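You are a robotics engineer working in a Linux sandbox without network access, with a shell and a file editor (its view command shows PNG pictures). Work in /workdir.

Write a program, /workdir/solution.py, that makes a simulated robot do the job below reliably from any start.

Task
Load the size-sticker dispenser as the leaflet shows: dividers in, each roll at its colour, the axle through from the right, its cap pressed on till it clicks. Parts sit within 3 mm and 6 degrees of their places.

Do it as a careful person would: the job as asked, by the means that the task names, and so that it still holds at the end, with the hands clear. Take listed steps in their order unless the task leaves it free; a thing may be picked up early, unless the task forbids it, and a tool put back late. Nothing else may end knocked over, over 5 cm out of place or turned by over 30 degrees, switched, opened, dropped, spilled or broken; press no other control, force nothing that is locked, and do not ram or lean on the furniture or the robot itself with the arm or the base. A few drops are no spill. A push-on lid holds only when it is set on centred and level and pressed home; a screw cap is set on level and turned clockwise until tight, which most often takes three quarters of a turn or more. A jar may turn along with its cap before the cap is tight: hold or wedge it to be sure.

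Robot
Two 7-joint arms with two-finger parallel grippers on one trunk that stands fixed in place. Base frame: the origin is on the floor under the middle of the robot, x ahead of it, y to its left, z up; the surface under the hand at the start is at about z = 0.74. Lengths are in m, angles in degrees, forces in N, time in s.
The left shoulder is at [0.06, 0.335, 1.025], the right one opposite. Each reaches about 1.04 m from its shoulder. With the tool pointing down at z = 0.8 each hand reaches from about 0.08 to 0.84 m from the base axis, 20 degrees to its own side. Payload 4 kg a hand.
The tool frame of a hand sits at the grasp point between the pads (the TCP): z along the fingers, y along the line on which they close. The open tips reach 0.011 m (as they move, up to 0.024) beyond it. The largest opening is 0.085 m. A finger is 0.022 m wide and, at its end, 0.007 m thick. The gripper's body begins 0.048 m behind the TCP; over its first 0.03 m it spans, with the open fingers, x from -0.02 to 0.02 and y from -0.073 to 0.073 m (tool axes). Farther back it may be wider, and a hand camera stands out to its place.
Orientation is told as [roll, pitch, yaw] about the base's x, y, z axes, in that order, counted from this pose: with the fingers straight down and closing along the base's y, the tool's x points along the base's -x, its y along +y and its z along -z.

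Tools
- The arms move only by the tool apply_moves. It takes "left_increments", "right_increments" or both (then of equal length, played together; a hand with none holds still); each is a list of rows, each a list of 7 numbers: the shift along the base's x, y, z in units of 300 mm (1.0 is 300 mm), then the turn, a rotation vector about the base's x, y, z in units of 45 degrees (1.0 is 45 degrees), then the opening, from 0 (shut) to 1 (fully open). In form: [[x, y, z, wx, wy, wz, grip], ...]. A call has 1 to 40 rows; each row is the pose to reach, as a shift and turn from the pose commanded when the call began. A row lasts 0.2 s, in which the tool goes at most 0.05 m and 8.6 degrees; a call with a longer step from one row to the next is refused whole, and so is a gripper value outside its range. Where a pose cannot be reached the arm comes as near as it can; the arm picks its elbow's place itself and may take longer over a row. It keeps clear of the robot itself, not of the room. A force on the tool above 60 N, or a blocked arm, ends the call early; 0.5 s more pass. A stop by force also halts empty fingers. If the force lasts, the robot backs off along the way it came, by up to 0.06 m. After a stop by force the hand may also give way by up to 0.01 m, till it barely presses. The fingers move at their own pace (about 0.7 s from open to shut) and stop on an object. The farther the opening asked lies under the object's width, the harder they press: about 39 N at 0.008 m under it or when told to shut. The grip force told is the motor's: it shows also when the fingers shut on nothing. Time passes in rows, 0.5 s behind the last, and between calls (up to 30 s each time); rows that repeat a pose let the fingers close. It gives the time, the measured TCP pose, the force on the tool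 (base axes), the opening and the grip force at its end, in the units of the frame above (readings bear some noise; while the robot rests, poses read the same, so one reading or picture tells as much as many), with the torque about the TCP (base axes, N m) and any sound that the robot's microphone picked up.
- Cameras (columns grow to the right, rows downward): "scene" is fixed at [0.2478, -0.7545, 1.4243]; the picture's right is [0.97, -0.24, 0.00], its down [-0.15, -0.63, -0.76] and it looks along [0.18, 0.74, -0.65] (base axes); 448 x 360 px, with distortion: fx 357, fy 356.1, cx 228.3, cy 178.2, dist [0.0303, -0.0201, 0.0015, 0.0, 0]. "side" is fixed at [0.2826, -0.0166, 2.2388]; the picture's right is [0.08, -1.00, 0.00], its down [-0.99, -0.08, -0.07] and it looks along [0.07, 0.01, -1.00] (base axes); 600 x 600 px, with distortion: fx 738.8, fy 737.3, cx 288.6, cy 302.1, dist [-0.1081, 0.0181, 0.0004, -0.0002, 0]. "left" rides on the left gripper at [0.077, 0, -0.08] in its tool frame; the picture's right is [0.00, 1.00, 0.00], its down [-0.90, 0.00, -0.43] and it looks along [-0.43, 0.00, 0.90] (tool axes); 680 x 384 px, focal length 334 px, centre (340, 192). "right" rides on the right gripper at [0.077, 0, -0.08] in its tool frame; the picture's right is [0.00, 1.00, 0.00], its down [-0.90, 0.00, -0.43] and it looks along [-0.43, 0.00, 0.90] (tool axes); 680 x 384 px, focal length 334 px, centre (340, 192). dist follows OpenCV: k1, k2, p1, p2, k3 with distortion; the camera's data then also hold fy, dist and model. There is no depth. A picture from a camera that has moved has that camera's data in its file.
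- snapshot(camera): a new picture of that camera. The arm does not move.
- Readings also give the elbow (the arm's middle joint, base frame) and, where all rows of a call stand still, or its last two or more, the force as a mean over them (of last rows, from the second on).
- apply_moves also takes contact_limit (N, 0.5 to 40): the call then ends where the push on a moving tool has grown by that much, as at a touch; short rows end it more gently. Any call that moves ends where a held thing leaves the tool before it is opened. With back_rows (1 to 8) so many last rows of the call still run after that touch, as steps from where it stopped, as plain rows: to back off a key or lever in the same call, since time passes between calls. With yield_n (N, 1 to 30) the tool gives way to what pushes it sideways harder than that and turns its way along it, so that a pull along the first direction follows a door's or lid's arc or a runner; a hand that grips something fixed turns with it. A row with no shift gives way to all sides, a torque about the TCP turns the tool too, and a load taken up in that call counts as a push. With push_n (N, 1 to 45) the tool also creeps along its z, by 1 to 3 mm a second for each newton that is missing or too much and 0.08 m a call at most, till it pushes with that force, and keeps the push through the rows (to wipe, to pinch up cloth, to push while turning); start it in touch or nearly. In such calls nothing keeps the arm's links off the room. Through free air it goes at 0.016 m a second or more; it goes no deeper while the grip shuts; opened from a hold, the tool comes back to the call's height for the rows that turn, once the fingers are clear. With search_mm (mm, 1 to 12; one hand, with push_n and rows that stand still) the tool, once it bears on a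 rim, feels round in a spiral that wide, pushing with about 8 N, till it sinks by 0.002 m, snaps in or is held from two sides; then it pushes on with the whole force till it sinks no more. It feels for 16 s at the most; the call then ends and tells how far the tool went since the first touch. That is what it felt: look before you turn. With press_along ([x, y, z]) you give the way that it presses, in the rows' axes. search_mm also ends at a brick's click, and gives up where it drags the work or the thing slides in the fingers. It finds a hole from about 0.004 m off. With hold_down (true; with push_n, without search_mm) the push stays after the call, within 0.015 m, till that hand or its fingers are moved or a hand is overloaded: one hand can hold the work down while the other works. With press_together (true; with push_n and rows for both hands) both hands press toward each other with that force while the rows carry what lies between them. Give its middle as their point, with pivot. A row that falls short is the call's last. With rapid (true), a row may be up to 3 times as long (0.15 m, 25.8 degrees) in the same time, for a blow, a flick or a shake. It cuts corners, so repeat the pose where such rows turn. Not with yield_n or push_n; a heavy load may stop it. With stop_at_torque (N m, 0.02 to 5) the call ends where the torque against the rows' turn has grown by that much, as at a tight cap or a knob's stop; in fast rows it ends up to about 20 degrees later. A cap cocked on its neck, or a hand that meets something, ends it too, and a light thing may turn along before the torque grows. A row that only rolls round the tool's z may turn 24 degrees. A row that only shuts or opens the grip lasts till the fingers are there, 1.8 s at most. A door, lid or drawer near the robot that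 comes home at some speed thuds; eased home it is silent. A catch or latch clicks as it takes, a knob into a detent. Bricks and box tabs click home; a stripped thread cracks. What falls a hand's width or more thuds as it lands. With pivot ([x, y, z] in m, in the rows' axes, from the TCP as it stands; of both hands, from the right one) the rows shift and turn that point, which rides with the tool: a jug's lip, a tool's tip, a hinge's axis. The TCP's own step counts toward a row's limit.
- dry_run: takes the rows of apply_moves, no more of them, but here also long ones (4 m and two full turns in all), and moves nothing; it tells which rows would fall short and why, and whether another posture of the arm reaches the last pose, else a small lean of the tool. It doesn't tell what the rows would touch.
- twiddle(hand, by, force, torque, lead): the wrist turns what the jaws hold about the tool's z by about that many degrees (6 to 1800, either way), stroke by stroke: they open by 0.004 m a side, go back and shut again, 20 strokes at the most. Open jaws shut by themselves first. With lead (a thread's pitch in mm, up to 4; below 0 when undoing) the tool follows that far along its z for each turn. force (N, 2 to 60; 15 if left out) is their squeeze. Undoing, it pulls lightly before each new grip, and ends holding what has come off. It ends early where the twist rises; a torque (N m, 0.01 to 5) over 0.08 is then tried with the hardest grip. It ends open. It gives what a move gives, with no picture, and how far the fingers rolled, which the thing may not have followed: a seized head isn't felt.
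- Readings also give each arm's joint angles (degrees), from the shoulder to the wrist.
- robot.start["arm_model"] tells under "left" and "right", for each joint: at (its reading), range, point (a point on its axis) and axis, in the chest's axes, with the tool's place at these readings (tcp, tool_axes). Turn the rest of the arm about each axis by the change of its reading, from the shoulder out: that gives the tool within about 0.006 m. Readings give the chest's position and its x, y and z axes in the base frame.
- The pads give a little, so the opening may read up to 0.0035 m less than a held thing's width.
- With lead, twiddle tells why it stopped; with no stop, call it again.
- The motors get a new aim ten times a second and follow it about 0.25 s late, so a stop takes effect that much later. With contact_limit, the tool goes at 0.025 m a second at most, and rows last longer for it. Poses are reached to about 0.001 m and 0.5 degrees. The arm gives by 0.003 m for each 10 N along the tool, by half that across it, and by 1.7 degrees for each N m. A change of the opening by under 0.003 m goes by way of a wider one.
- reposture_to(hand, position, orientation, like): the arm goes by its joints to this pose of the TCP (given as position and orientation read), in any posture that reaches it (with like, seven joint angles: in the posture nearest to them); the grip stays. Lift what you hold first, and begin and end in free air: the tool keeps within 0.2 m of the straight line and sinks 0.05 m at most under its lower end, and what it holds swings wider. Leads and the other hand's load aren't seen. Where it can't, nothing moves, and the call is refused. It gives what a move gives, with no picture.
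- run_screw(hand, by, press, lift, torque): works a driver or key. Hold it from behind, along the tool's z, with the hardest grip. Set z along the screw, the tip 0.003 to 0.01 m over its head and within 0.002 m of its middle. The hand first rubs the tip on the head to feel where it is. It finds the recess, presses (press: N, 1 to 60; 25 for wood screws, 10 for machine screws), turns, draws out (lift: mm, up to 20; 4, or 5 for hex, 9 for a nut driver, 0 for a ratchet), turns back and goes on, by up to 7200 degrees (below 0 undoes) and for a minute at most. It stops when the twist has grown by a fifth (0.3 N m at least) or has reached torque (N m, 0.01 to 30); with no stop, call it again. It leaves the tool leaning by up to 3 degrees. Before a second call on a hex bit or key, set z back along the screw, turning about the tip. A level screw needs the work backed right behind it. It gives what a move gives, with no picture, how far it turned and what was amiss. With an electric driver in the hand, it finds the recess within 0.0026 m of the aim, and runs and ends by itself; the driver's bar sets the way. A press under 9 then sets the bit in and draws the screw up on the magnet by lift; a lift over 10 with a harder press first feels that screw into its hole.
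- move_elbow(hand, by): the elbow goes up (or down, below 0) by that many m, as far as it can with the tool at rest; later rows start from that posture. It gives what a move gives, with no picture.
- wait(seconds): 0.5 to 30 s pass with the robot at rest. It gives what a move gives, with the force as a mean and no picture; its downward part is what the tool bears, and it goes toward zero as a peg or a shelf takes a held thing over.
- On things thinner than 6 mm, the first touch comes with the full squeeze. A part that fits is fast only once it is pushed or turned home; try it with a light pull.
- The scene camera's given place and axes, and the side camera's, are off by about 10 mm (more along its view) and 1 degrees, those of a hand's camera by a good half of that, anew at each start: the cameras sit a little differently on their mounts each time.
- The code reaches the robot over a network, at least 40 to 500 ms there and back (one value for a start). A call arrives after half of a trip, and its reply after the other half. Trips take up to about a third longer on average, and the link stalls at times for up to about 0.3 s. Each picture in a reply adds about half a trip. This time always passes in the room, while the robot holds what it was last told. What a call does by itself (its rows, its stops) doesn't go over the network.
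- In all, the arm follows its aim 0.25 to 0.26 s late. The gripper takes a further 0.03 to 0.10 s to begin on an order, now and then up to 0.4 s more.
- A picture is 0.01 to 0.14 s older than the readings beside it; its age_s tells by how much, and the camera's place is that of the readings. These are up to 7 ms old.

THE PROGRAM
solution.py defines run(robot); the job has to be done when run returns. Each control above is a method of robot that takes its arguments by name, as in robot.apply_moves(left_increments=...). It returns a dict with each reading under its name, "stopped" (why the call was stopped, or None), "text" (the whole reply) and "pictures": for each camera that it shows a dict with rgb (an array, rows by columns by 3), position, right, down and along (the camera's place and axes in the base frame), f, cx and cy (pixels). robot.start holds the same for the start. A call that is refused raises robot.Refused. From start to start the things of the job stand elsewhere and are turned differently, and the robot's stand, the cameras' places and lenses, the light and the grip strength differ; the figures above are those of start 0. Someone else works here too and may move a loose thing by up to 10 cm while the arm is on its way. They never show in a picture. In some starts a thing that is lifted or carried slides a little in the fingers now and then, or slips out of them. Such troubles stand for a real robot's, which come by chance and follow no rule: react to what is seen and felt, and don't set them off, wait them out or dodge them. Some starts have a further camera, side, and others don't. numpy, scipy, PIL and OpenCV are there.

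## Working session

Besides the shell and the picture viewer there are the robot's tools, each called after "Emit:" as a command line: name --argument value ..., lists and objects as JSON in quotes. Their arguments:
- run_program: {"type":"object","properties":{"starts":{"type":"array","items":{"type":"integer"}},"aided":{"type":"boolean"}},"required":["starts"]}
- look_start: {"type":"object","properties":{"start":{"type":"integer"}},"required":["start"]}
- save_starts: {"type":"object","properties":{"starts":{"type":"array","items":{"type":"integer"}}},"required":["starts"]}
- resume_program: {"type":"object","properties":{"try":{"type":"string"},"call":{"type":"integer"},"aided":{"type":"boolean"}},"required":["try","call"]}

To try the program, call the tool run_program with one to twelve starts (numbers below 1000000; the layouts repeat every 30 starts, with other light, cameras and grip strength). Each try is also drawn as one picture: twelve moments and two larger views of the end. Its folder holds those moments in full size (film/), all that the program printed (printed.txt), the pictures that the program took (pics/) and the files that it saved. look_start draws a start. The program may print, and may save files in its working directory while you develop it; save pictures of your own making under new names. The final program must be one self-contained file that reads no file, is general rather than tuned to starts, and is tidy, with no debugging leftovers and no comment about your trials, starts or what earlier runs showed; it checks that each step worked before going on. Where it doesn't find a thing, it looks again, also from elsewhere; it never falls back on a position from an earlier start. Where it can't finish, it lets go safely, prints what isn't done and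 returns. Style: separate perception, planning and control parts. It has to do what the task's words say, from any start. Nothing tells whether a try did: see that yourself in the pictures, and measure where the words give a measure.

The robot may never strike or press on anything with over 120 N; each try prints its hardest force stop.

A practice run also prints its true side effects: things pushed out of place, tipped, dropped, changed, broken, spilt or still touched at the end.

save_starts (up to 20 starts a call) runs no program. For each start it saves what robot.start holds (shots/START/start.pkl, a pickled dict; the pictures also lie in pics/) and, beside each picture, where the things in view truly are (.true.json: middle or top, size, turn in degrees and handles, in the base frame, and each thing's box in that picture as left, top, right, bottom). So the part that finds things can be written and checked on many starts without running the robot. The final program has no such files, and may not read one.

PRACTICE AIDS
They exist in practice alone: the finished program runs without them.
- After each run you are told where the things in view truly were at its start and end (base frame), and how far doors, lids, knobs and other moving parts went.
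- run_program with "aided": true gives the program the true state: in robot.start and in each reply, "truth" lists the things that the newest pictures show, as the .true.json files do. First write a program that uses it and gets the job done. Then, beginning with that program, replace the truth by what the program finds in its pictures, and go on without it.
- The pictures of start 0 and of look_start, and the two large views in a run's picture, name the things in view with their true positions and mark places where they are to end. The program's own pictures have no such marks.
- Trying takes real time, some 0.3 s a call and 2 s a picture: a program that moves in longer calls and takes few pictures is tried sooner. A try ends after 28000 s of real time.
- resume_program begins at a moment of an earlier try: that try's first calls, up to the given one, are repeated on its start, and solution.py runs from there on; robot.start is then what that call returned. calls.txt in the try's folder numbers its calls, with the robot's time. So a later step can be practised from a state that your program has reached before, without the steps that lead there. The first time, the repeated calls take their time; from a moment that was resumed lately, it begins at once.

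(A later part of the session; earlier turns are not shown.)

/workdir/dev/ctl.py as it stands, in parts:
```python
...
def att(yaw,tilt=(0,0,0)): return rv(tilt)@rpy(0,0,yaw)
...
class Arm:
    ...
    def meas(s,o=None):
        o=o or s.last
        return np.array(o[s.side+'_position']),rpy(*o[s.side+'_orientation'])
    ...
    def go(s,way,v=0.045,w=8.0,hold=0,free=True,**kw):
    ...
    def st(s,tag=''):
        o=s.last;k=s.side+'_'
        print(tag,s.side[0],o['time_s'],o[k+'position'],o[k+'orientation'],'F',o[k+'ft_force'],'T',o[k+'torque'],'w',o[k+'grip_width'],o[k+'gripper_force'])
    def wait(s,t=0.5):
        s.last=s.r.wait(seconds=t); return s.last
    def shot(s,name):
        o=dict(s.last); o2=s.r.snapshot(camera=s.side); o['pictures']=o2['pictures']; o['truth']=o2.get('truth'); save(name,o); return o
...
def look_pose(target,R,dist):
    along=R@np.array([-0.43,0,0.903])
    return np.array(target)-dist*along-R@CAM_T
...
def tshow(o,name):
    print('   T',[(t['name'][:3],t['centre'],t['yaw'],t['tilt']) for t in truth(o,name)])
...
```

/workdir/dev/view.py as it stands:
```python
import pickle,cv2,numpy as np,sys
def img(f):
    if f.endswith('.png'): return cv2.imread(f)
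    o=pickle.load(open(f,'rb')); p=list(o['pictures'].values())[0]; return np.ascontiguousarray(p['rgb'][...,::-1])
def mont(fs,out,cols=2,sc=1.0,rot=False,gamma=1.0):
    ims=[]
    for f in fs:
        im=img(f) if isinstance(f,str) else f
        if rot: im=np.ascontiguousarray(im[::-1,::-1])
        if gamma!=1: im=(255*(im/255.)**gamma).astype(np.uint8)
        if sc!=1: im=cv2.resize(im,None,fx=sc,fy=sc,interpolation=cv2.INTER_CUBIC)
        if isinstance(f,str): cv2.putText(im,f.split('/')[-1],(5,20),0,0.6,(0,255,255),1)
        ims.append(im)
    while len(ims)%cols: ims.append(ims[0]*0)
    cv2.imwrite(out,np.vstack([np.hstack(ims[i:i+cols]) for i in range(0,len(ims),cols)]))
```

```bash
cd /workdir && cat runs/011_start5/printed.txt | grep -v dispens | head -60; ls runs/011_start5 runs/011_start5/film
```

```text
PECK 0 0 [ 0.  -3.4 -0.1] [0.  8.2 0.4]
 r 262.3 [0.49, -0.4712, 0.7983] [0.1, 0.0, -90.0] F [0.2, -0.7, -0.1] T [-0.08, -0.03, 0.02] w 0.0219 27.7
   T [('sti', [0.481, -0.16, 0.779], -90.0, 0), ('dis', [0.76, -0.086, 0.873], -86.0, 0)]
   T [('axl', [0.49, -0.364, 0.787], -180.0, 90)]
PECK 0 1.5 [ 0.1 -1.8  1.7] [0.3 8.4 1.7]
 r 269.0 [0.4903, -0.471, 0.7996] [-0.3, 0.0, -90.0] F [0.8, -0.1, -0.8] T [-0.06, -0.02, 0.0] w 0.0219 27.8
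   T [('sti', [0.481, -0.16, 0.779], -90.0, 0), ('dis', [0.76, -0.086, 0.873], -86.0, 0)]
   T [('axl', [0.49, -0.364, 0.788], 179.0, 90)]
PECK 0 3 [ 0.2 -3.6  3. ] [-0.6  8.   3.3]
 r 275.6 [0.4894, -0.4714, 0.8012] [0.4, 0.0, -90.0] F [-0.7, -0.2, -2.3] T [-0.11, 0.0, 0.02] w 0.0219 27.7
   T [('sti', [0.481, -0.16, 0.779], -90.0, 0), ('dis', [0.76, -0.086, 0.873], -86.0, 0)]
   T [('axl', [0.49, -0.365, 0.789], 178.0, 91)]
PECK 0 4.5 [-0.5 -2.9  4.5] [0.8 8.4 5.3]
 r 281.9 [0.4908, -0.471, 0.8032] [0.0, 0.0, -90.0] F [-0.6, 0.8, -2.0] T [-0.04, 0.0, 0.02] w 0.0219 28.0
   T [('sti', [0.481, -0.16, 0.779], -90.0, 0), ('dis', [0.76, -0.086, 0.873], -86.0, 0)]
   T [('axl', [0.491, -0.364, 0.79], 176.0, 91)]
   STOP stopped in row 7 ( 
PECK 0 -1.5 [ 0.1 -3.6 -1.8] [-0.1 -0.4 -1.2]
 r 288.2 [0.4899, -0.4798, 0.7967] [0.0, 0.1, -90.1] F [-0.6, -0.9, -1.1] T [-0.01, 0.01, -0.03] w 0.0219 28.1
   T [('sti', [0.481, -0.16, 0.779], -90.0, 0), ('dis', [0.76, -0.086, 0.873], -86.0, 0)]
   T [('axl', [0.49, -0.373, 0.784], 176.0, 91)]
   STOP stopped in row 7 ( 
PECK 0 -3 [ 0.  -4.7 -1.8] [-0.2 -0.5 -2.5]
 r 293.3 [0.4898, -0.4799, 0.7954] [0.0, -0.2, -90.0] F [0.3, -0.3, 0.0] T [0.03, 0.0, 0.0] w 0.0219 27.6
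   T [('sti', [0.481, -0.16, 0.779], -90.0, 0), ('dis', [0.76, -0.086, 0.873], -86.0, 0)]
   T [('axl', [0.49, -0.373, 0.782], 175.0, 91)]
   STOP stopped in row 8 ( 
PECK 1.5 0.5 [ 1.5 -2.5  0.4] [ 0.6 -0.5  1.1]
 r 299.0 [0.4906, -0.4799, 0.799] [0.0, -0.3, -90.2] F [-0.2, -0.3, -0.7] T [-0.04, 0.0, -0.02] w 0.0219 28.0
   T [('sti', [0.481, -0.16, 0.779], -90.0, 0), ('dis', [0.76, -0.086, 0.873], -86.0, 0)]
   T [('axl', [0.491, -0.373, 0.785], 173.0, 92)]
   STOP stopped in row 7 ( 
PECK 3 0.5 [ 2.9 -2.9  0.1] [ 3.4 -0.6  0.4]
 r 304.3 [0.4934, -0.48, 0.7983] [-0.2, 0.2, -90.2] F [-0.1, -0.3, -1.0] T [-0.06, -0.02, -0.02] w 0.0219 27.7
   T [('sti', [0.481, -0.16, 0.779], -90.0, 0), ('dis', [0.76, -0.086, 0.873], -86.0, 0)]
   T [('axl', [0.494, -0.373, 0.785], 175.0, 91)]
   STOP stopped in row 6 ( 
PECK -1.5 0.5 [-1.  -2.4  0.2] [-1.2 -0.3  0.2]
 r 309.6 [0.4888, -0.4797, 0.7981] [0.2, -0.2, -89.7] F [0.5, -0.4, -0.7] T [-0.05, 0.02, -0.04] w 0.0219 27.7
   T [('sti', [0.481, -0.16, 0.779], -90.0, 0), ('dis', [0.76, -0.086, 0.873], -86.0, 0)]
   T [('axl', [0.488, -0.373, 0.784], 174.0, 92)]
   STOP stopped in row 7 ( 
PECK -3 0.5 [-2.4 -3.4  0.7] [-3.6 -0.4  0.6]
 r 314.6 [0.4864, -0.4798, 0.7985] [-0.2, -0.2, -90.2] F [-0.3, -0.6, -2.1] T [-0.09, -0.02, -0.03] w 0.0219 27.8
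   T [('sti', [0.481, -0.16, 0.779], -90.0, 0), ('dis', [0.76, -0.086, 0.873], -86.0, 0)]
   T [('axl', [0.487, -0.373, 0.784], 173.0, 92)]
   STOP stopped in row 3 ( 
IN 0.02 [-0.2 -0.4  0.5]
 r 319.5 [0.4898, -0.4798, 0.7984] [0.0, 0.0, -90.2] F [0.8, -0.6, -1.0] T [-0.02, -0.03, -0.01] w 0.0219 27.7
   T [('sti', [0.481, -0.16, 0.779], -90.0, 0), ('dis', [0.76, -0.086, 0.873], -86.0, 0)]
   T [('axl', [0.49, -0.373, 0.785], 174.0, 91)]
   T [('div', [0.49, -0.096, 0.796], -90.0, 0), ('div', [0.49, -0.128, 0.796], -90.0, 0), ('div', [0.491, -0.159, 0.796], -90.0, 0), ('div', [0.49, -0.192, 0.796], -90.0, 0), ('div', [0.49, -0.224, 0.796], -90.0, 0)]
runs/011_start5:
calls.txt
film
film.png
pics
printed.txt
solution.py
y0.pkl
y1.pkl

runs/011_start5/film:
00_209s.png
01_221s.png
02_221s.png
03_234s.png
04_257s.png
05_271s.png
06_271s.png
07_286s.png
08_302s.png
09_319s.png
10_319s.png
11_320s.png
```

View /workdir/runs/011_start5/film.png

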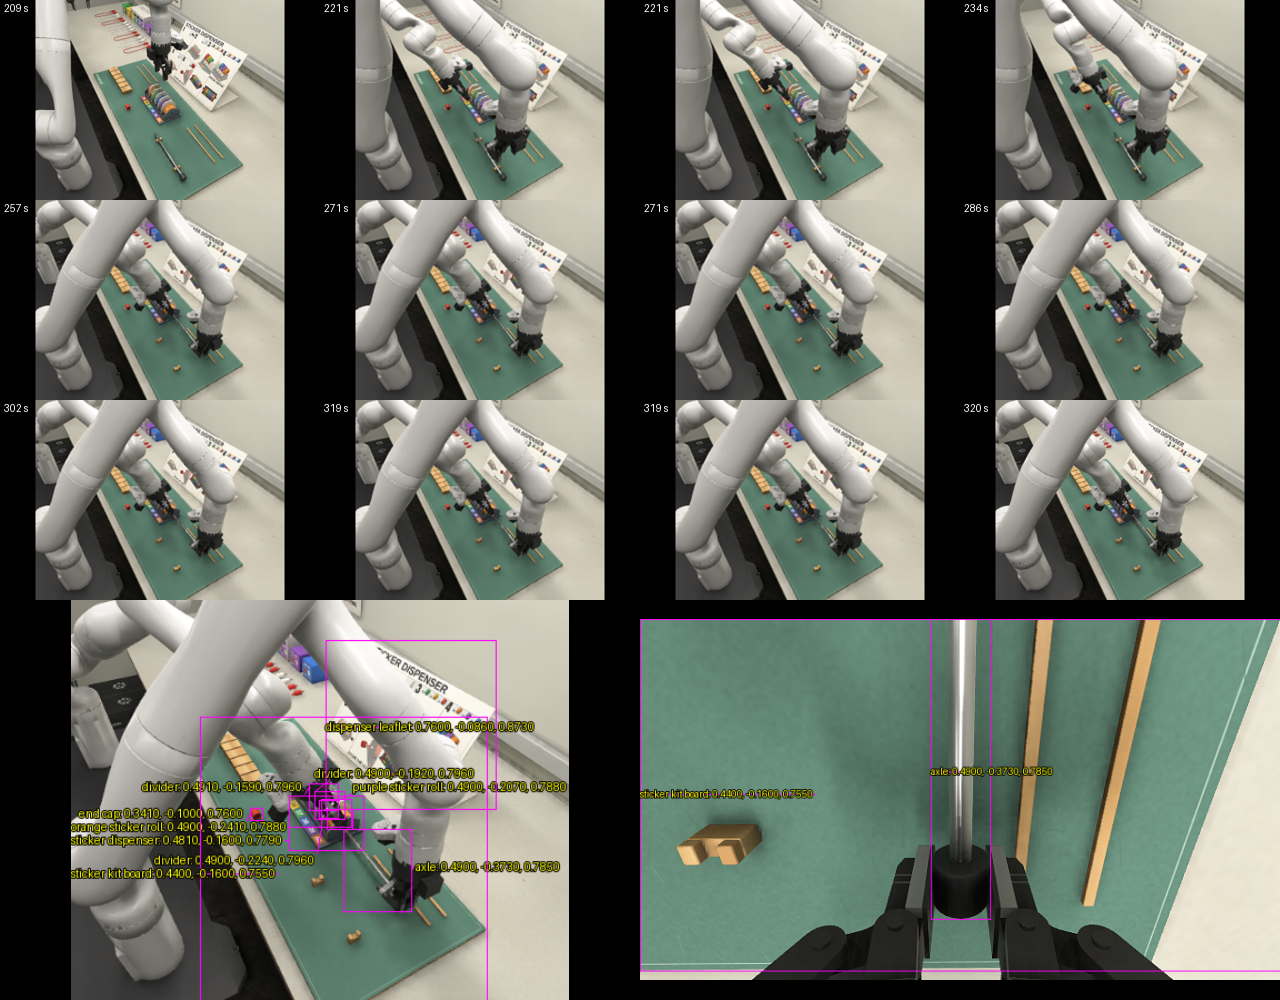

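```bash
cd /workdir && cat > dev/ax3.py <<'E'
def run(robot):
    R=Arm(robot,'right'); L=Arm(robot,'left')
    B=np.array([0.44,-0.16,0.749]); D=B+[0.05,0,0]
    Y=att(270); H=D+[0,-0.098,0.038]; off=np.array([0,-0.2214,0.0109])
    P=H+off+[0,0,0.0005]
    R.go([(P+[0,-0.006,0],Y,None,0.002),(P+[0,-0.003,0],Y,None,0.0008)])
    R.go([(P+[0,0.008,0],Y,None,0.001)],contact_limit=4,free=False); R.st()
    L.shot('y0')
    Rm=att(0,(0,-25,0)); L.go([(L.p+[-0.05,0,0.05],),(look_pose(D+[0,0.1,0.038],Rm,0.2)+[0,0,0.02],Rm)])
    for y in [0.05,0.09,0.13,0.17,0.188,0.2,0.215]:
        o=R.go([(P+[0,y,0],Y,None,0.004 if y<0.19 else 0.001)],contact_limit=4,free=False)
        R.wait(1);print('IN',y,(R.meas()[0]-H-off)*1000); R.st()
        if o['stopped']: break
    L.shot('y1'); R.shot('y2'); tshow(R.last,'dispenser'); tshow(R.last,'axle'); tshow(R.last,'divider')
    if (R.meas()[0]-H-off)[1]<0.205: return
    C=B+[-0.0995,0.06,0.011]
    L.go([(L.p+[-0.03,0.1,0.08],),(B+[-0.1,0.2,0.2],att(270),0.55),(C+[0,0.003,0.1],)]); L.shot('c0')
    L.go([(C+[0,0.003,0.023],),(C+[0,0.003,0.017],None,None,0.0015)]); L.go([(None,None,0)],free=False); L.st('grip cap'); L.shot('c1')
    off=L.meas()[0]-C; off[0]=0
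    E=D+[0,0.112+0.01,0.038]+off
    L.go([(C+off+[0,0,0.1],),(C+off+[0,0.1,0.1],),(E+[0,0.02,0.08],),(E+[0,0.01,0.0],),(E+[0,0.003,0],Y,None,0.001)]); L.shot('c2'); tshow(L.last,'cap'); L.st()
    for lim in (4,10,20,30):
        o=L.go([(E+[0,-0.016,0],Y,None,0.001)],contact_limit=lim,free=False); print(lim,(L.meas()[0]-E)*1000); print(o['text']); tshow(o,'cap'); tshow(o,'axle')
        if 'click' in o['text']: break
    L.shot('c3')
E
cat dev/ctl.py dev/ax3.py > solution.py
```

```text
(no output)
```

Emit:
resume_program --try "010_start5" --call 96 --aided true

```text
start 5: the program ran to its end; ended at 326 s after 33 calls; force stops 0; side effects: st axle is still touched; st cap is still touched; picture: runs/012_start5/film.png
truly, at the start (base frame, m): red sticker roll middle [0.54, 0.11, 0.777], turned 0.0 degrees; yellow sticker roll middle [0.54, -0.5, 0.777], turned 0.0 degrees; green sticker roll middle [0.54, -0.36, 0.777], turned 0.0 degrees; blue sticker roll middle [0.54, 0.18, 0.777], turned 0.0 degrees; purple sticker roll middle [0.54, -0.43, 0.777], turned 0.0 degrees; orange sticker roll middle [0.54, 0.04, 0.777], turned 0.0 degrees; divider middle [0.38, 0.2, 0.788], turned -90.0 degrees; divider middle [0.38, 0.16, 0.788], turned -90.0 degrees; divider middle [0.38, 0.12, 0.788], turned -90.0 degrees; divider middle [0.38, 0.08, 0.788], turned -90.0 degrees; divider middle [0.38, 0.04, 0.788], turned -90.0 degrees; axle middle [0.379, -0.415, 0.767], turned -180.0 degrees; end cap middle [0.341, -0.1, 0.76], turned 0.0 degrees; sticker dispenser middle [0.481, -0.16, 0.779], turned -90.0 degrees; sticker kit board middle [0.44, -0.16, 0.755], turned -90.0 degrees; dispenser leaflet middle [0.76, -0.086, 0.873], turned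 -86.0 degrees
truly, at the end (base frame, m): red sticker roll middle [0.49, -0.08, 0.788], turned 0.0 degrees; yellow sticker roll middle [0.49, -0.111, 0.788], turned 180.0 degrees; green sticker roll middle [0.49, -0.144, 0.788], turned 0.0 degrees; blue sticker roll middle [0.49, -0.175, 0.788], turned 0.0 degrees; purple sticker roll middle [0.49, -0.207, 0.788], turned 8.0 degrees; orange sticker roll middle [0.49, -0.241, 0.788], turned 0.0 degrees; divider middle [0.49, -0.096, 0.796], turned -90.0 degrees; divider middle [0.49, -0.128, 0.796], turned -90.0 degrees; divider middle [0.491, -0.16, 0.796], turned -90.0 degrees; divider middle [0.49, -0.192, 0.796], turned -90.0 degrees; divider middle [0.49, -0.224, 0.796], turned -90.0 degrees; axle middle [0.49, -0.165, 0.787], turned 179.0 degrees; end cap middle [0.491, -0.052, 0.787], turned 1.0 degrees; sticker dispenser middle [0.481, -0.16, 0.779], turned -90.0 degrees; sticker kit board middle [0.44, -0.16, 0.755], turned -90.0 degrees; dispenser leaflet middle [0.76, -0.086, 0.873], turned -86.0 degrees
ght_position: [0.4899, -0.272, 0.7986]
right_orientation: [0.1, 0.1, -90.1]
right_ft_force: [0.5, -3.4, -0.8]
right_torque: [-0.01, 0.0, -0.05]
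right_grip_width: 0.0213
right_gripper_force: 28.0
right_joint angles: [19.7, 37.0, 17.8, 108.5, -17.9, 37.1, 99.0]
right_elbow: [0.2984, -0.2511, 1.3603]
left joints allow a turn about the tool's z of: [350.0, -80.0]
chest position: [0.0001, -0.0, 1.0248]
chest axes: [[1.0, 0.0, 0.0], [0.0, 1.0, 0.0], [0.0, 0.0, 1.0]]
   T [('end', [0.491, -0.052, 0.787], 1.0, 90)]
   T [('axl', [0.49, -0.165, 0.787], 179.0, 90)]
20 [  0.6 -13.9  -0.3]
time_s: 324.6
left_position: [0.4906, -0.0488, 0.8043]
left_orientation: [0.2, 0.0, -89.5]
left_ft_force: [-0.7, 5.1, 0.7]
left_mean force: [-0.15, 4.55, -0.29]
left_torque: [0.05, 0.01, 0.0]
left_grip_width: 0.0217
left_gripper_force: 27.8
left_joint angles: [46.6, 49.3, 9.9, 77.2, -9.2, 54.1, -125.1]
left_elbow: [0.2847, 0.1019, 1.2967]
right_position: [0.4899, -0.272, 0.7986]
right_orientation: [0.1, 0.1, -90.1]
right_ft_force: [0.3, -3.0, -0.1]
right_mean force: [0.17, -2.26, -0.63]
right_torque: [-0.01, 0.01, -0.03]
right_grip_width: 0.0213
right_gripper_force: 27.7
right_joint angles: [19.7, 37.0, 17.8, 108.5, -17.9, 37.1, 99.0]
right_elbow: [0.2984, -0.2511, 1.3603]
left joints allow a turn about the tool's z of: [350.0, -80.0]
chest position: [0.0001, -0.0, 1.0248]
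chest axes: [[1.0, 0.0, 0.0], [0.0, 1.0, 0.0], [0.0, 0.0, 1.0]]
   T [('end', [0.491, -0.052, 0.787], 1.0, 90)]
   T [('axl', [0.49, -0.165, 0.787], 179.0, 90)]
30 [  0.6 -13.9  -0.3]
time_s: 325.6
left_position: [0.4906, -0.0488, 0.8043]
left_orientation: [0.2, 0.0, -89.5]
left_ft_force: [0.1, 4.9, -0.2]
left_mean force: [-0.15, 4.81, -0.56]
left_torque: [0.13, -0.03, -0.02]
left_grip_width: 0.0217
left_gripper_force: 27.8
left_joint angles: [46.6, 49.3, 9.9, 77.2, -9.2, 54.1, -125.1]
left_elbow: [0.2847, 0.1019, 1.2967]
right_position: [0.4899, -0.272, 0.7986]
right_orientation: [0.1, 0.1, -90.1]
right_ft_force: [-0.2, -3.2, -1.2]
right_mean force: [0.25, -2.7, -0.55]
right_torque: [-0.05, 0.0, -0.05]
right_grip_width: 0.0213
right_gripper_force: 27.9
right_joint angles: [19.7, 37.0, 17.8, 108.5, -17.9, 37.1, 99.0]
right_elbow: [0.2984, -0.2511, 1.3603]
left joints allow a turn about the tool's z of: [350.0, -80.0]
chest position: [0.0001, -0.0, 1.0248]
chest axes: [[1.0, 0.0, 0.0], [0.0, 1.0, 0.0], [0.0, 0.0, 1.0]]
   T [('end', [0.491, -0.052, 0.787], 1.0, 90)]
   T [('axl', [0.49, -0.165, 0.787], 179.0, 90)]
```

```bash
cd /workdir && grep -v -E 'joint|chest|elbow|orientation' runs/012_start5/printed.txt | head -70; cd runs/012_start5; python3 -c "
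import sys; sys.path.insert(0,'/workdir/dev')
from view import *
mont(['y0.pkl','y1.pkl','y2.pkl','c0.pkl','c1.pkl','c2.pkl','c3.pkl'],'/workdir/tmp/a.png',cols=2)"
```

```text
 r 262.3 [0.4901, -0.4708, 0.7986] [0.2, 0.0, -90.0] F [-0.2, -0.6, -1.6] T [-0.03, -0.03, 0.0] w 0.0213 27.9
IN 0.05 [-0.8 50.4  0.1]
 r 269.6 [0.4892, -0.429, 0.798] [0.1, 0.0, -90.0] F [0.8, -0.1, -0.7] T [-0.06, -0.01, -0.03] w 0.0213 27.9
IN 0.09 [-0.3 90.4  0.1]
 r 274.1 [0.4897, -0.389, 0.798] [0.1, 0.0, -90.0] F [-0.7, -0.4, -0.4] T [-0.06, 0.02, -0.02] w 0.0213 27.6
IN 0.13 [ -0.5 130.1   0.8]
 r 278.9 [0.4895, -0.3493, 0.7987] [0.1, 0.0, -90.0] F [0.5, 0.5, -1.1] T [-0.08, 0.01, 0.01] w 0.0213 27.7
IN 0.17 [  0.5 170.2   0.7]
 r 283.6 [0.4905, -0.3092, 0.7986] [0.1, 0.0, -90.0] F [-0.1, -0.9, -0.8] T [-0.04, -0.01, 0.0] w 0.0213 27.4
IN 0.188 [  0.2 187.9   0.6]
 r 287.0 [0.4902, -0.2915, 0.7985] [0.1, 0.0, -90.0] F [-0.4, 0.1, -0.7] T [-0.06, -0.04, -0.02] w 0.0213 28.0
IN 0.2 [  0.1 200.2   0.6]
 r 292.1 [0.4901, -0.2792, 0.7985] [0.1, 0.0, -90.0] F [0.8, 1.4, -1.0] T [-0.08, -0.02, 0.0] w 0.0213 27.9
   STOP stopped in row 13  
IN 0.215 [ -0.2 209.7   0.6]
 r 297.2 [0.4898, -0.2697, 0.7985] [0.1, 0.0, -90.0] F [0.4, 0.5, -0.2] T [-0.07, 0.04, 0.03] w 0.0213 27.5
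   T [('sti', [0.481, -0.16, 0.779], -90.0, 0), ('dis', [0.76, -0.086, 0.873], -86.0, 0)]
   T [('axl', [0.49, -0.163, 0.787], 180.0, 90)]
   T [('div', [0.49, -0.096, 0.796], -90.0, 0), ('div', [0.49, -0.128, 0.796], -90.0, 0), ('div', [0.491, -0.16, 0.796], -90.0, 0), ('div', [0.49, -0.192, 0.796], -90.0, 0), ('div', [0.49, -0.224, 0.796], -90.0, 0)]
grip cap l 312.2 [0.3409, -0.0969, 0.7776] [-0.2, -0.1, -90.2] F [0.3, 0.5, -0.2] T [-0.02, 0.0, 0.02] w 0.0217 28.2
   T [('end', [0.49, -0.035, 0.787], -4.0, 90)]
 l 317.0 [0.4897, -0.0324, 0.8042] [0.0, 0.3, -90.1] F [-0.1, 0.1, 0.1] T [-0.01, 0.03, 0.02] w 0.0217 27.2
   STOP stopped in row 19  
4 [  0.6 -12.6  -0.5]
time_s: 322.2
left_position: [0.4906, -0.0475, 0.8041]
left_ft_force: [-0.2, 0.5, -0.7]
left_torque: [0.01, 0.02, -0.03]
left_grip_width: 0.0217
left_gripper_force: 27.9
right_position: [0.49, -0.271, 0.7985]
right_ft_force: [-0.1, -0.3, 0.0]
right_torque: [-0.03, 0.01, -0.07]
right_grip_width: 0.0213
right_gripper_force: 27.9
stopped in row 19 (left hand): the force on the tool changed by as much as was asked; the commanded pose now lies on the row's line, as far along as the tool got
   T [('end', [0.491, -0.051, 0.787], 6.0, 90)]
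   T [('axl', [0.49, -0.164, 0.787], 179.0, 90)]
10 [  0.6 -13.9  -0.3]
time_s: 323.7
left_position: [0.4906, -0.0488, 0.8043]
left_ft_force: [-0.9, 4.8, 0.3]
left_torque: [0.07, -0.02, -0.02]
left_grip_width: 0.0217
left_gripper_force: 27.6
right_position: [0.4899, -0.272, 0.7986]
right_ft_force: [0.5, -3.4, -0.8]
right_torque: [-0.01, 0.0, -0.05]
right_grip_width: 0.0213
right_gripper_force: 28.0
   T [('end', [0.491, -0.052, 0.787], 1.0, 90)]
   T [('axl', [0.49, -0.165, 0.787], 179.0, 90)]
20 [  0.6 -13.9  -0.3]
time_s: 324.6
left_position: [0.4906, -0.0488, 0.8043]
left_ft_force: [-0.7, 5.1, 0.7]
left_mean force: [-0.15, 4.55, -0.29]
left_torque: [0.05, 0.01, 0.0]
left_grip_width: 0.0217
left_gripper_force: 27.8
right_position: [0.4899, -0.272, 0.7986]
right_ft_force: [0.3, -3.0, -0.1]
right_mean force: [0.17, -2.26, -0.63]
right_torque: [-0.01, 0.01, -0.03]
right_grip_width: 0.0213
right_gripper_force: 27.7
   T [('end', [0.491, -0.052, 0.787], 1.0, 90)]
   T [('axl', [0.49, -0.165, 0.787], 179.0, 90)]
30 [  0.6 -13.9  -0.3]
time_s: 325.6
```

View /workdir/tmp/a.png

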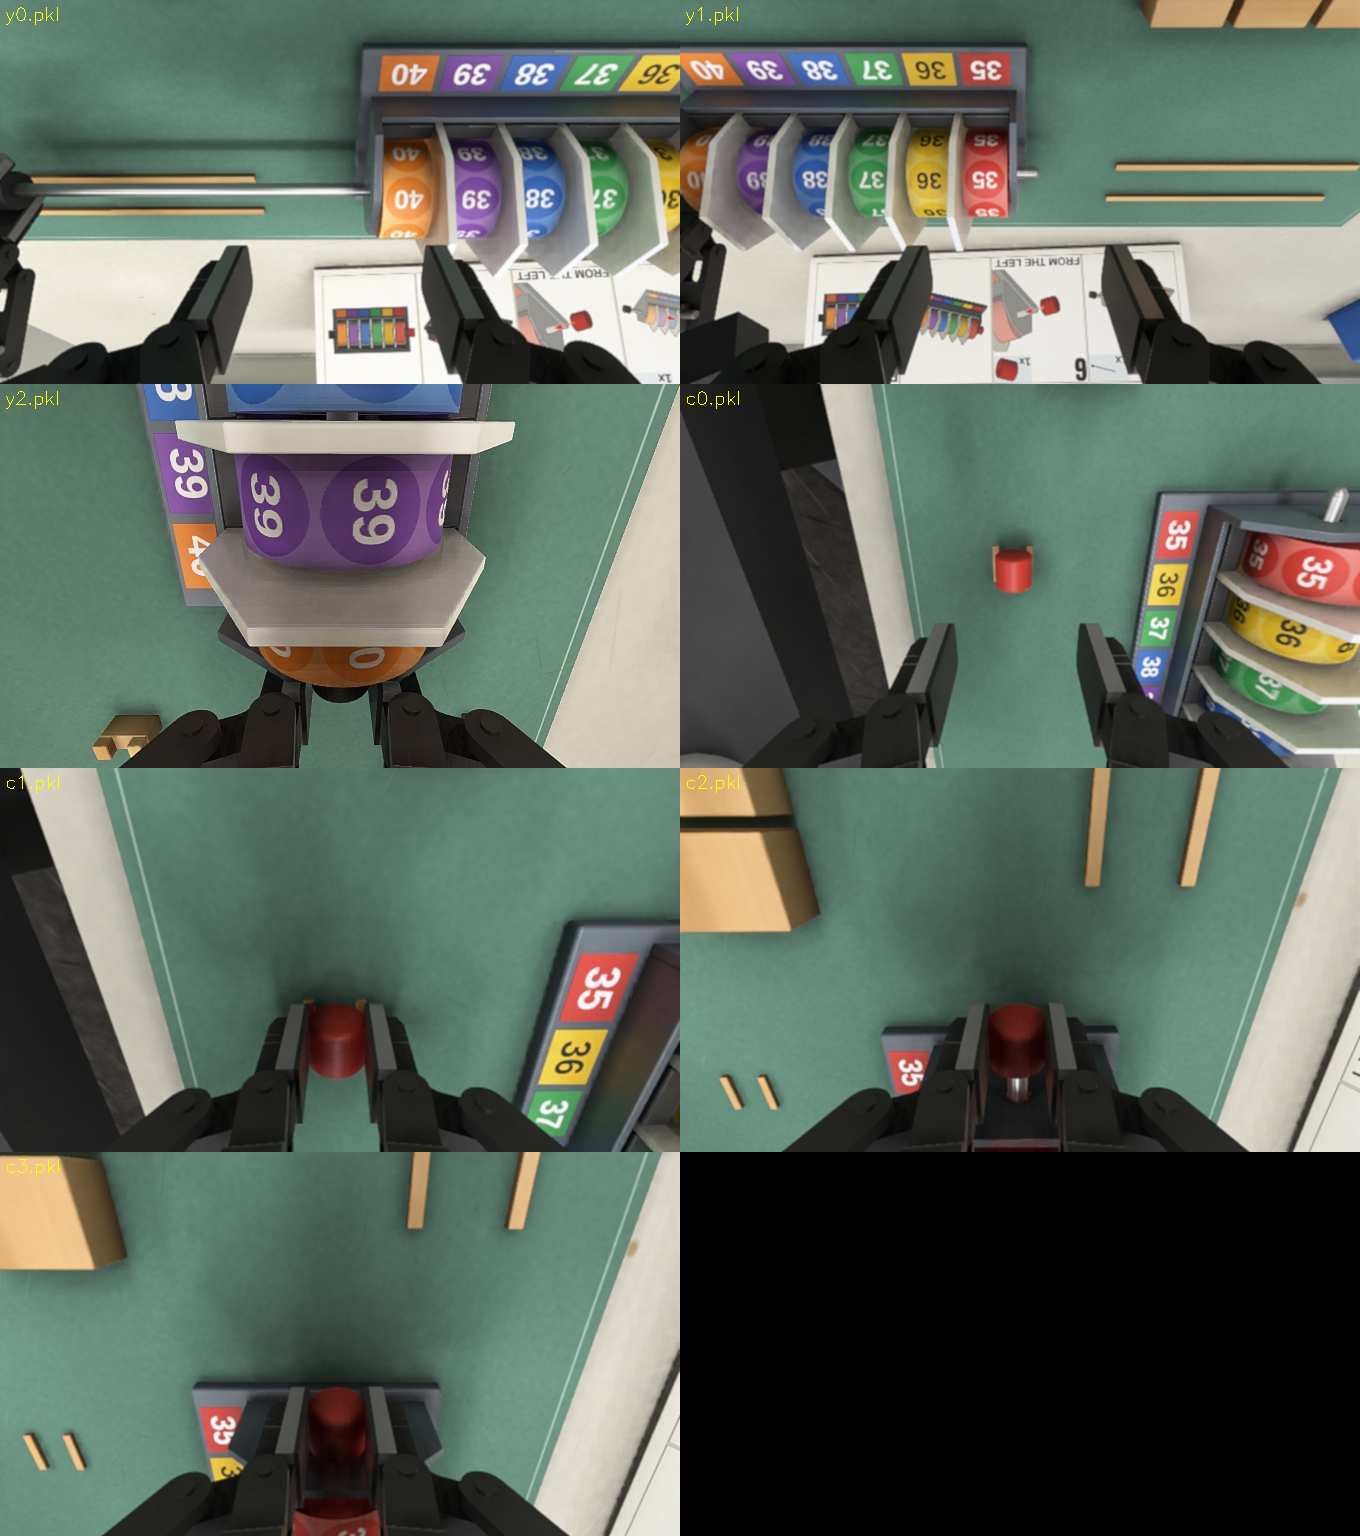

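```bash
cd /workdir && tail -3 runs/012_start5/calls.txt; cat > dev/ax4.py <<'E'
def run(robot):
    R=Arm(robot,'right'); L=Arm(robot,'left')
    print(robot.start.keys())
    def both(dl,dr,n=2):
        o=robot.apply_moves(left_increments=[[0,dl/0.3*min(1,(i+1)/n),0,0,0,0,0] for i in range(n+3)],right_increments=[[0,dr/0.3*min(1,(i+1)/n),0,0,0,0,0] for i in range(n+3)])
        print(o['left_position'],o['right_position'],o.get('left_mean force'),o.get('right_mean force'),[l for l in o['text'].split('\n') if not l.startswith(('left','right','chest','time'))],[k for k in o if not k.startswith(('left','right','chest','time'))])
        tshow(o,'cap'); tshow(o,'axle'); tshow(o,'sticker disp')
        return o
    for i in range(12):
        o=both(-0.001,0.001)
        if 'click' in o['text']: print(o['text']); break
        if abs(o['left_ft_force'][1])>38: break
    for j in range(i+8):
        o=both(0.001,-0.001)
        if o['left_ft_force'][1]<-10: break
E
cat dev/ctl.py dev/ax4.py > solution.py
```

```text
127 324.6 s apply_moves
128 325.6 s apply_moves
129 325.8 s snapshot
```

Emit:
resume_program --try "012_start5" --call 129 --aided true

```text
start 5: the program ran to its end; ended at 380 s after 31 calls; force stops 0; side effects: st axle is still touched; st cap is still touched; picture: runs/013_start5/film.png
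truly, at the start (base frame, m): red sticker roll middle [0.54, 0.11, 0.777], turned 0.0 degrees; yellow sticker roll middle [0.54, -0.5, 0.777], turned 0.0 degrees; green sticker roll middle [0.54, -0.36, 0.777], turned 0.0 degrees; blue sticker roll middle [0.54, 0.18, 0.777], turned 0.0 degrees; purple sticker roll middle [0.54, -0.43, 0.777], turned 0.0 degrees; orange sticker roll middle [0.54, 0.04, 0.777], turned 0.0 degrees; divider middle [0.38, 0.2, 0.788], turned -90.0 degrees; divider middle [0.38, 0.16, 0.788], turned -90.0 degrees; divider middle [0.38, 0.12, 0.788], turned -90.0 degrees; divider middle [0.38, 0.08, 0.788], turned -90.0 degrees; divider middle [0.38, 0.04, 0.788], turned -90.0 degrees; axle middle [0.379, -0.415, 0.767], turned -180.0 degrees; end cap middle [0.341, -0.1, 0.76], turned 0.0 degrees; sticker dispenser middle [0.481, -0.16, 0.779], turned -90.0 degrees; sticker kit board middle [0.44, -0.16, 0.755], turned -90.0 degrees; dispenser leaflet middle [0.76, -0.086, 0.873], turned -86.0 degrees
truly, at the end (base frame, m): red sticker roll middle [0.49, -0.08, 0.788], turned 1.0 degrees; yellow sticker roll middle [0.49, -0.112, 0.788], turned -180.0 degrees; green sticker roll middle [0.49, -0.144, 0.788], turned -1.0 degrees; blue sticker roll middle [0.49, -0.176, 0.788], turned 0.0 degrees; purple sticker roll middle [0.49, -0.207, 0.788], turned 180.0 degrees; orange sticker roll middle [0.49, -0.241, 0.788], turned -180.0 degrees; divider middle [0.49, -0.096, 0.796], turned -90.0 degrees; divider middle [0.49, -0.128, 0.796], turned -90.0 degrees; divider middle [0.491, -0.16, 0.796], turned -90.0 degrees; divider middle [0.491, -0.192, 0.796], turned -90.0 degrees; divider middle [0.49, -0.224, 0.796], turned -90.0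 degrees; axle middle [0.49, -0.171, 0.788], turned 179.0 degrees; end cap middle [0.49, -0.047, 0.788], turned -1.0 degrees; sticker kit board middle [0.44, -0.16, 0.755], turned -90.0 degrees; sticker dispenser middle [0.481, -0.16, 0.779], turned -90.0 degrees; dispenser leaflet middle [0.76, -0.086, 0.873], turned -86.0 degrees
1] [-0.16, 3.0, -0.7] [-0.18, -2.45, -0.65] [] ['stopped', 'text', 'truth', 'pictures']
   T [('end', [0.49, -0.052, 0.787], 1.0, 90)]
   T [('axl', [0.49, -0.164, 0.787], -180.0, 90)]
   T [('sti', [0.481, -0.16, 0.779], -90.0, 0)]
[0.4904, -0.05, 0.8045] [0.4898, -0.2712, 0.7984] [-0.5, 2.26, -0.7] [0.42, -0.89, -0.67] [] ['stopped', 'text', 'truth', 'pictures']
   T [('end', [0.49, -0.052, 0.787], 1.0, 90)]
   T [('axl', [0.49, -0.164, 0.787], -180.0, 90)]
   T [('sti', [0.481, -0.16, 0.779], -90.0, 0)]
[0.4904, -0.05, 0.8046] [0.4901, -0.2714, 0.7988] [-0.62, 2.84, -0.5] [0.43, 3.07, -1.33] [] ['stopped', 'text', 'truth', 'pictures']
   T [('end', [0.49, -0.052, 0.788], 1.0, 90)]
   T [('axl', [0.49, -0.164, 0.788], 180.0, 90)]
   T [('sti', [0.481, -0.16, 0.779], -90.0, 0)]
[0.4896, -0.0502, 0.8052] [0.4893, -0.2711, 0.7989] [0.64, -0.84, -0.61] [1.22, 3.14, -0.89] [] ['stopped', 'text', 'truth', 'pictures']
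   T [('end', [0.49, -0.052, 0.788], 1.0, 90)]
   T [('axl', [0.49, -0.164, 0.788], -180.0, 90)]
   T [('sti', [0.481, -0.16, 0.779], -90.0, 0)]
[0.4896, -0.0502, 0.8052] [0.4897, -0.2712, 0.7988] [-0.02, -2.47, 0.17] [-0.1, 4.44, -0.69] [] ['stopped', 'text', 'truth', 'pictures']
   T [('end', [0.49, -0.052, 0.788], 1.0, 90)]
   T [('axl', [0.49, -0.164, 0.788], -180.0, 90)]
   T [('sti', [0.481, -0.16, 0.779], -90.0, 0)]
[0.4896, -0.0501, 0.8049] [0.4896, -0.2712, 0.7993] [1.06, -4.51, -0.8] [0.44, 6.22, -1.34] [] ['stopped', 'text', 'truth', 'pictures']
   T [('end', [0.49, -0.052, 0.788], 2.0, 90)]
   T [('axl', [0.49, -0.164, 0.788], 180.0, 90)]
   T [('sti', [0.481, -0.16, 0.779], -90.0, 0)]
[0.49, -0.0469, 0.8051] [0.4899, -0.2771, 0.7987] [0.16, -0.78, -0.24] [0.01, 1.34, -1.22] ['heard: pop'] ['stopped', 'text', 'heard', 'truth', 'pictures']
   T [('end', [0.49, -0.049, 0.788], -1.0, 90)]
   T [('axl', [0.49, -0.17, 0.788], 179.0, 90)]
   T [('sti', [0.481, -0.16, 0.779], -90.0, 0)]
[0.4907, -0.0462, 0.8047] [0.4899, -0.2771, 0.7987] [-0.26, 0.17, 0.07] [-0.06, -0.01, -0.76] [] ['stopped', 'text', 'truth', 'pictures']
   T [('end', [0.491, -0.048, 0.788], -1.0, 90)]
   T [('axl', [0.49, -0.17, 0.787], 179.0, 90)]
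   T [('sti', [0.481, -0.16, 0.779], -90.0, 0)]
[0.4902, -0.0445, 0.8056] [0.4895, -0.2781, 0.7995] [0.07, -0.18, -0.25] [0.05, -0.08, -1.08] [] ['stopped', 'text', 'truth', 'pictures']
   T [('end', [0.49, -0.047, 0.788], -1.0, 90)]
   T [('axl', [0.49, -0.171, 0.788], 179.0, 90)]
   T [('sti', [0.481, -0.16, 0.779], -90.0, 0)]
```

```bash
cd /workdir; grep -v "('sti'" runs/013_start5/printed.txt | cut -c1-220 | awk '/^\[/{printf "\n%s",$0;next}{printf " %s",$0}' | sed "s/\['stopped', 'text', 'truth', 'pictures'\]//; s/   T //g" | cut -c1-260
```

```text
 dict_keys(['stopped', 'text', 'time_s', 'left_position', 'left_orientation', 'left_ft_force', 'left_torque', 'left_grip_width', 'left_gripper_force', 'left_joint angles', 'left_elbow', 'right_position', 'right_orientatio
[0.4905, -0.0487, 0.8043] [0.4901, -0.2718, 0.7992] [-0.55, 6.53, -0.02] [0.15, -4.76, -0.85] []  [('end', [0.491, -0.052, 0.787], -1.0, 90)] [('axl', [0.49, -0.165, 0.787], 179.0, 90)]
[0.4905, -0.0487, 0.8043] [0.4894, -0.272, 0.7992] [-0.42, 7.4, 0.34] [0.33, -5.3, -0.49] []  [('end', [0.491, -0.052, 0.787], -2.0, 90)] [('axl', [0.49, -0.165, 0.787], 179.0, 90)]
[0.4905, -0.0487, 0.8043] [0.4894, -0.272, 0.799] [-0.12, 8.85, 0.39] [0.2, -6.59, -0.32] []  [('end', [0.491, -0.052, 0.787], -3.0, 90)] [('axl', [0.49, -0.165, 0.787], 179.0, 90)]
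[0.4907, -0.0488, 0.8042] [0.4896, -0.2719, 0.799] [-0.52, 10.62, 1.04] [-0.02, -8.17, -0.12] []  [('end', [0.491, -0.052, 0.787], -5.0, 90)] [('axl', [0.49, -0.165, 0.787], 179.0, 90)]
[0.4906, -0.0491, 0.8044] [0.4905, -0.271, 0.7984] [-0.54, 11.7, 1.36] [-0.66, -9.07, -0.19] ['heard: snap'] ['stopped', 'text', 'heard', 'truth', 'pictures'] [('end', [0.491, -0.052, 0.787], 1.0, 90)] [('axl', [0.491, -0.164, 0.787], 179.0, 90)]
[0.4906, -0.0491, 0.8044] [0.4904, -0.271, 0.7982] [-0.54, 11.56, 1.74] [-0.1, -10.07, -0.14] []  [('end', [0.491, -0.052, 0.787], 1.0, 90)] [('axl', [0.491, -0.164, 0.787], 179.0, 90)]
[0.4908, -0.0491, 0.8045] [0.49, -0.271, 0.798] [-1.94, 14.2, 2.37] [0.12, -12.35, -0.12] []  [('end', [0.491, -0.052, 0.787], 0.0, 90)] [('axl', [0.49, -0.164, 0.787], 179.0, 90)]
[0.4908, -0.0492, 0.8044] [0.49, -0.271, 0.7985] [-1.67, 15.42, 2.34] [0.07, -13.54, -0.76] []  [('end', [0.491, -0.052, 0.787], 1.0, 90)] [('axl', [0.49, -0.164, 0.787], 179.0, 90)]
[0.4909, -0.0493, 0.8044] [0.4902, -0.271, 0.7989] [-2.76, 17.53, 3.29] [-0.55, -14.72, -0.87] []  [('end', [0.491, -0.052, 0.787], 3.0, 90)] [('axl', [0.491, -0.164, 0.787], 179.0, 90)]
[0.4909, -0.0498, 0.8042] [0.4901, -0.271, 0.7987] [-4.31, 19.14, 5.42] [-0.14, -16.96, 0.13] []  [('end', [0.491, -0.052, 0.787], 4.0, 90)] [('axl', [0.491, -0.164, 0.787], 179.0, 90)]
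[0.491, -0.0498, 0.8042] [0.4901, -0.271, 0.7987] [-4.14, 19.59, 5.79] [-0.02, -16.83, -0.06] []  [('end', [0.491, -0.052, 0.787], 4.0, 90)] [('axl', [0.491, -0.164, 0.787], 179.0, 90)]
[0.491, -0.0502, 0.8041] [0.49, -0.2709, 0.7983] [-3.61, 19.85, 4.17] [-0.02, -18.92, 0.34] []  [('end', [0.491, -0.052, 0.787], 3.0, 90)] [('axl', [0.491, -0.164, 0.787], 179.0, 90)]
[0.491, -0.0502, 0.8041] [0.4901, -0.2709, 0.7983] [-2.02, 17.9, 2.08] [0.35, -18.65, 0.28] []  [('end', [0.491, -0.052, 0.787], 3.0, 90)] [('axl', [0.491, -0.164, 0.787], 179.0, 90)]
[0.491, -0.0502, 0.8041] [0.4903, -0.2709, 0.798] [-2.96, 17.28, 3.34] [-0.02, -16.85, 0.18] []  [('end', [0.491, -0.052, 0.787], 2.0, 90)] [('axl', [0.491, -0.164, 0.787], 179.0, 90)]
[0.491, -0.0502, 0.8041] [0.4902, -0.271, 0.7979] [-1.81, 15.48, 2.52] [0.26, -15.41, 0.02] []  [('end', [0.491, -0.052, 0.787], 2.0, 90)] [('axl', [0.491, -0.164, 0.787], 180.0, 90)]
[0.491, -0.0502, 0.8041] [0.4904, -0.2709, 0.7983] [-0.64, 13.12, 1.59] [0.15, -13.15, -0.68] []  [('end', [0.491, -0.052, 0.787], 3.0, 90)] [('axl', [0.491, -0.164, 0.787], 179.0, 90)]
[0.491, -0.0502, 0.8041] [0.49, -0.2708, 0.7987] [-0.69, 12.41, 1.84] [0.44, -11.42, -1.04] []  [('end', [0.491, -0.052, 0.787], 4.0, 90)] [('axl', [0.491, -0.164, 0.787], 179.0, 90)]
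[0.491, -0.0502, 0.8041] [0.4901, -0.2709, 0.7983] [-1.28, 10.91, 1.25] [0.73, -9.74, -0.79] []  [('end', [0.491, -0.052, 0.787], 3.0, 90)] [('axl', [0.491, -0.164, 0.787], 179.0, 90)]
[0.4907, -0.0498, 0.8045] [0.49, -0.2705, 0.7987] [-0.47, 9.04, -0.32] [0.2, -8.75, -0.75] []  [('end', [0.491, -0.052, 0.787], 3.0, 90)] [('axl', [0.491, -0.164, 0.787], 179.0, 90)]
[0.4908, -0.0502, 0.8042] [0.4901, -0.2709, 0.7982] [-0.12, 8.1, -0.18] [0.59, -6.47, -0.66] []  [('end', [0.491, -0.052, 0.787], 2.0, 90)] [('axl', [0.491, -0.164, 0.787], 180.0, 90)]
[0.4906, -0.0502, 0.8043] [0.49, -0.2709, 0.7983] [-0.44, 7.57, 0.31] [0.31, -6.42, -0.75] []  [('end', [0.491, -0.052, 0.787], 2.0, 90)] [('axl', [0.49, -0.164, 0.787], 180.0, 90)]
[0.4902, -0.05, 0.8041] [0.4896, -0.2709, 0.7984] [-0.11, 5.59, -0.42] [0.22, -4.23, -0.91] []  [('end', [0.49, -0.052, 0.787], 2.0, 90)] [('axl', [0.49, -0.164, 0.787], 180.0, 90)]
[0.4902, -0.05, 0.8042] [0.4899, -0.2712, 0.7981] [-0.16, 3.0, -0.7] [-0.18, -2.45, -0.65] []  [('end', [0.49, -0.052, 0.787], 1.0, 90)] [('axl', [0.49, -0.164, 0.787], -180.0, 90)]
[0.4904, -0.05, 0.8045] [0.4898, -0.2712, 0.7984] [-0.5, 2.26, -0.7] [0.42, -0.89, -0.67] []  [('end', [0.49, -0.052, 0.787], 1.0, 90)] [('axl', [0.49, -0.164, 0.787], -180.0, 90)]
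[0.4904, -0.05, 0.8046] [0.4901, -0.2714, 0.7988] [-0.62, 2.84, -0.5] [0.43, 3.07, -1.33] []  [('end', [0.49, -0.052, 0.788], 1.0, 90)] [('axl', [0.49, -0.164, 0.788], 180.0, 90)]
[0.4896, -0.0502, 0.8052] [0.4893, -0.2711, 0.7989] [0.64, -0.84, -0.61] [1.22, 3.14, -0.89] []  [('end', [0.49, -0.052, 0.788], 1.0, 90)] [('axl', [0.49, -0.164, 0.788], -180.0, 90)]
[0.4896, -0.0502, 0.8052] [0.4897, -0.2712, 0.7988] [-0.02, -2.47, 0.17] [-0.1, 4.44, -0.69] []  [('end', [0.49, -0.052, 0.788], 1.0, 90)] [('axl', [0.49, -0.164, 0.788], -180.0, 90)]
[0.4896, -0.0501, 0.8049] [0.4896, -0.2712, 0.7993] [1.06, -4.51, -0.8] [0.44, 6.22, -1.34] []  [('end', [0.49, -0.052, 0.788], 2.0, 90)] [('axl', [0.49, -0.164, 0.788], 180.0, 90)]
[0.49, -0.0469, 0.8051] [0.4899, -0.2771, 0.7987] [0.16, -0.78, -0.24] [0.01, 1.34, -1.22] ['heard: pop'] ['stopped', 'text', 'heard', 'truth', 'pictures'] [('end', [0.49, -0.049, 0.788], -1.0, 90)] [('axl', [0.49, -0.17, 0.788], 179.0, 90)]
[0.4907, -0.0462, 0.8047] [0.4899, -0.2771, 0.7987] [-0.26, 0.17, 0.07] [-0.06, -0.01, -0.76] []  [('end', [0.491, -0.048, 0.788], -1.0, 90)] [('axl', [0.49, -0.17, 0.787], 179.0, 90)]
[0.4902, -0.0445, 0.8056] [0.4895, -0.2781, 0.7995] [0.07, -0.18, -0.25] [0.05, -0.08, -1.08] []  [('end', [0.49, -0.047, 0.788], -1.0, 90)] [('axl', [0.49, -0.171, 0.788], 179.0, 90)]
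```

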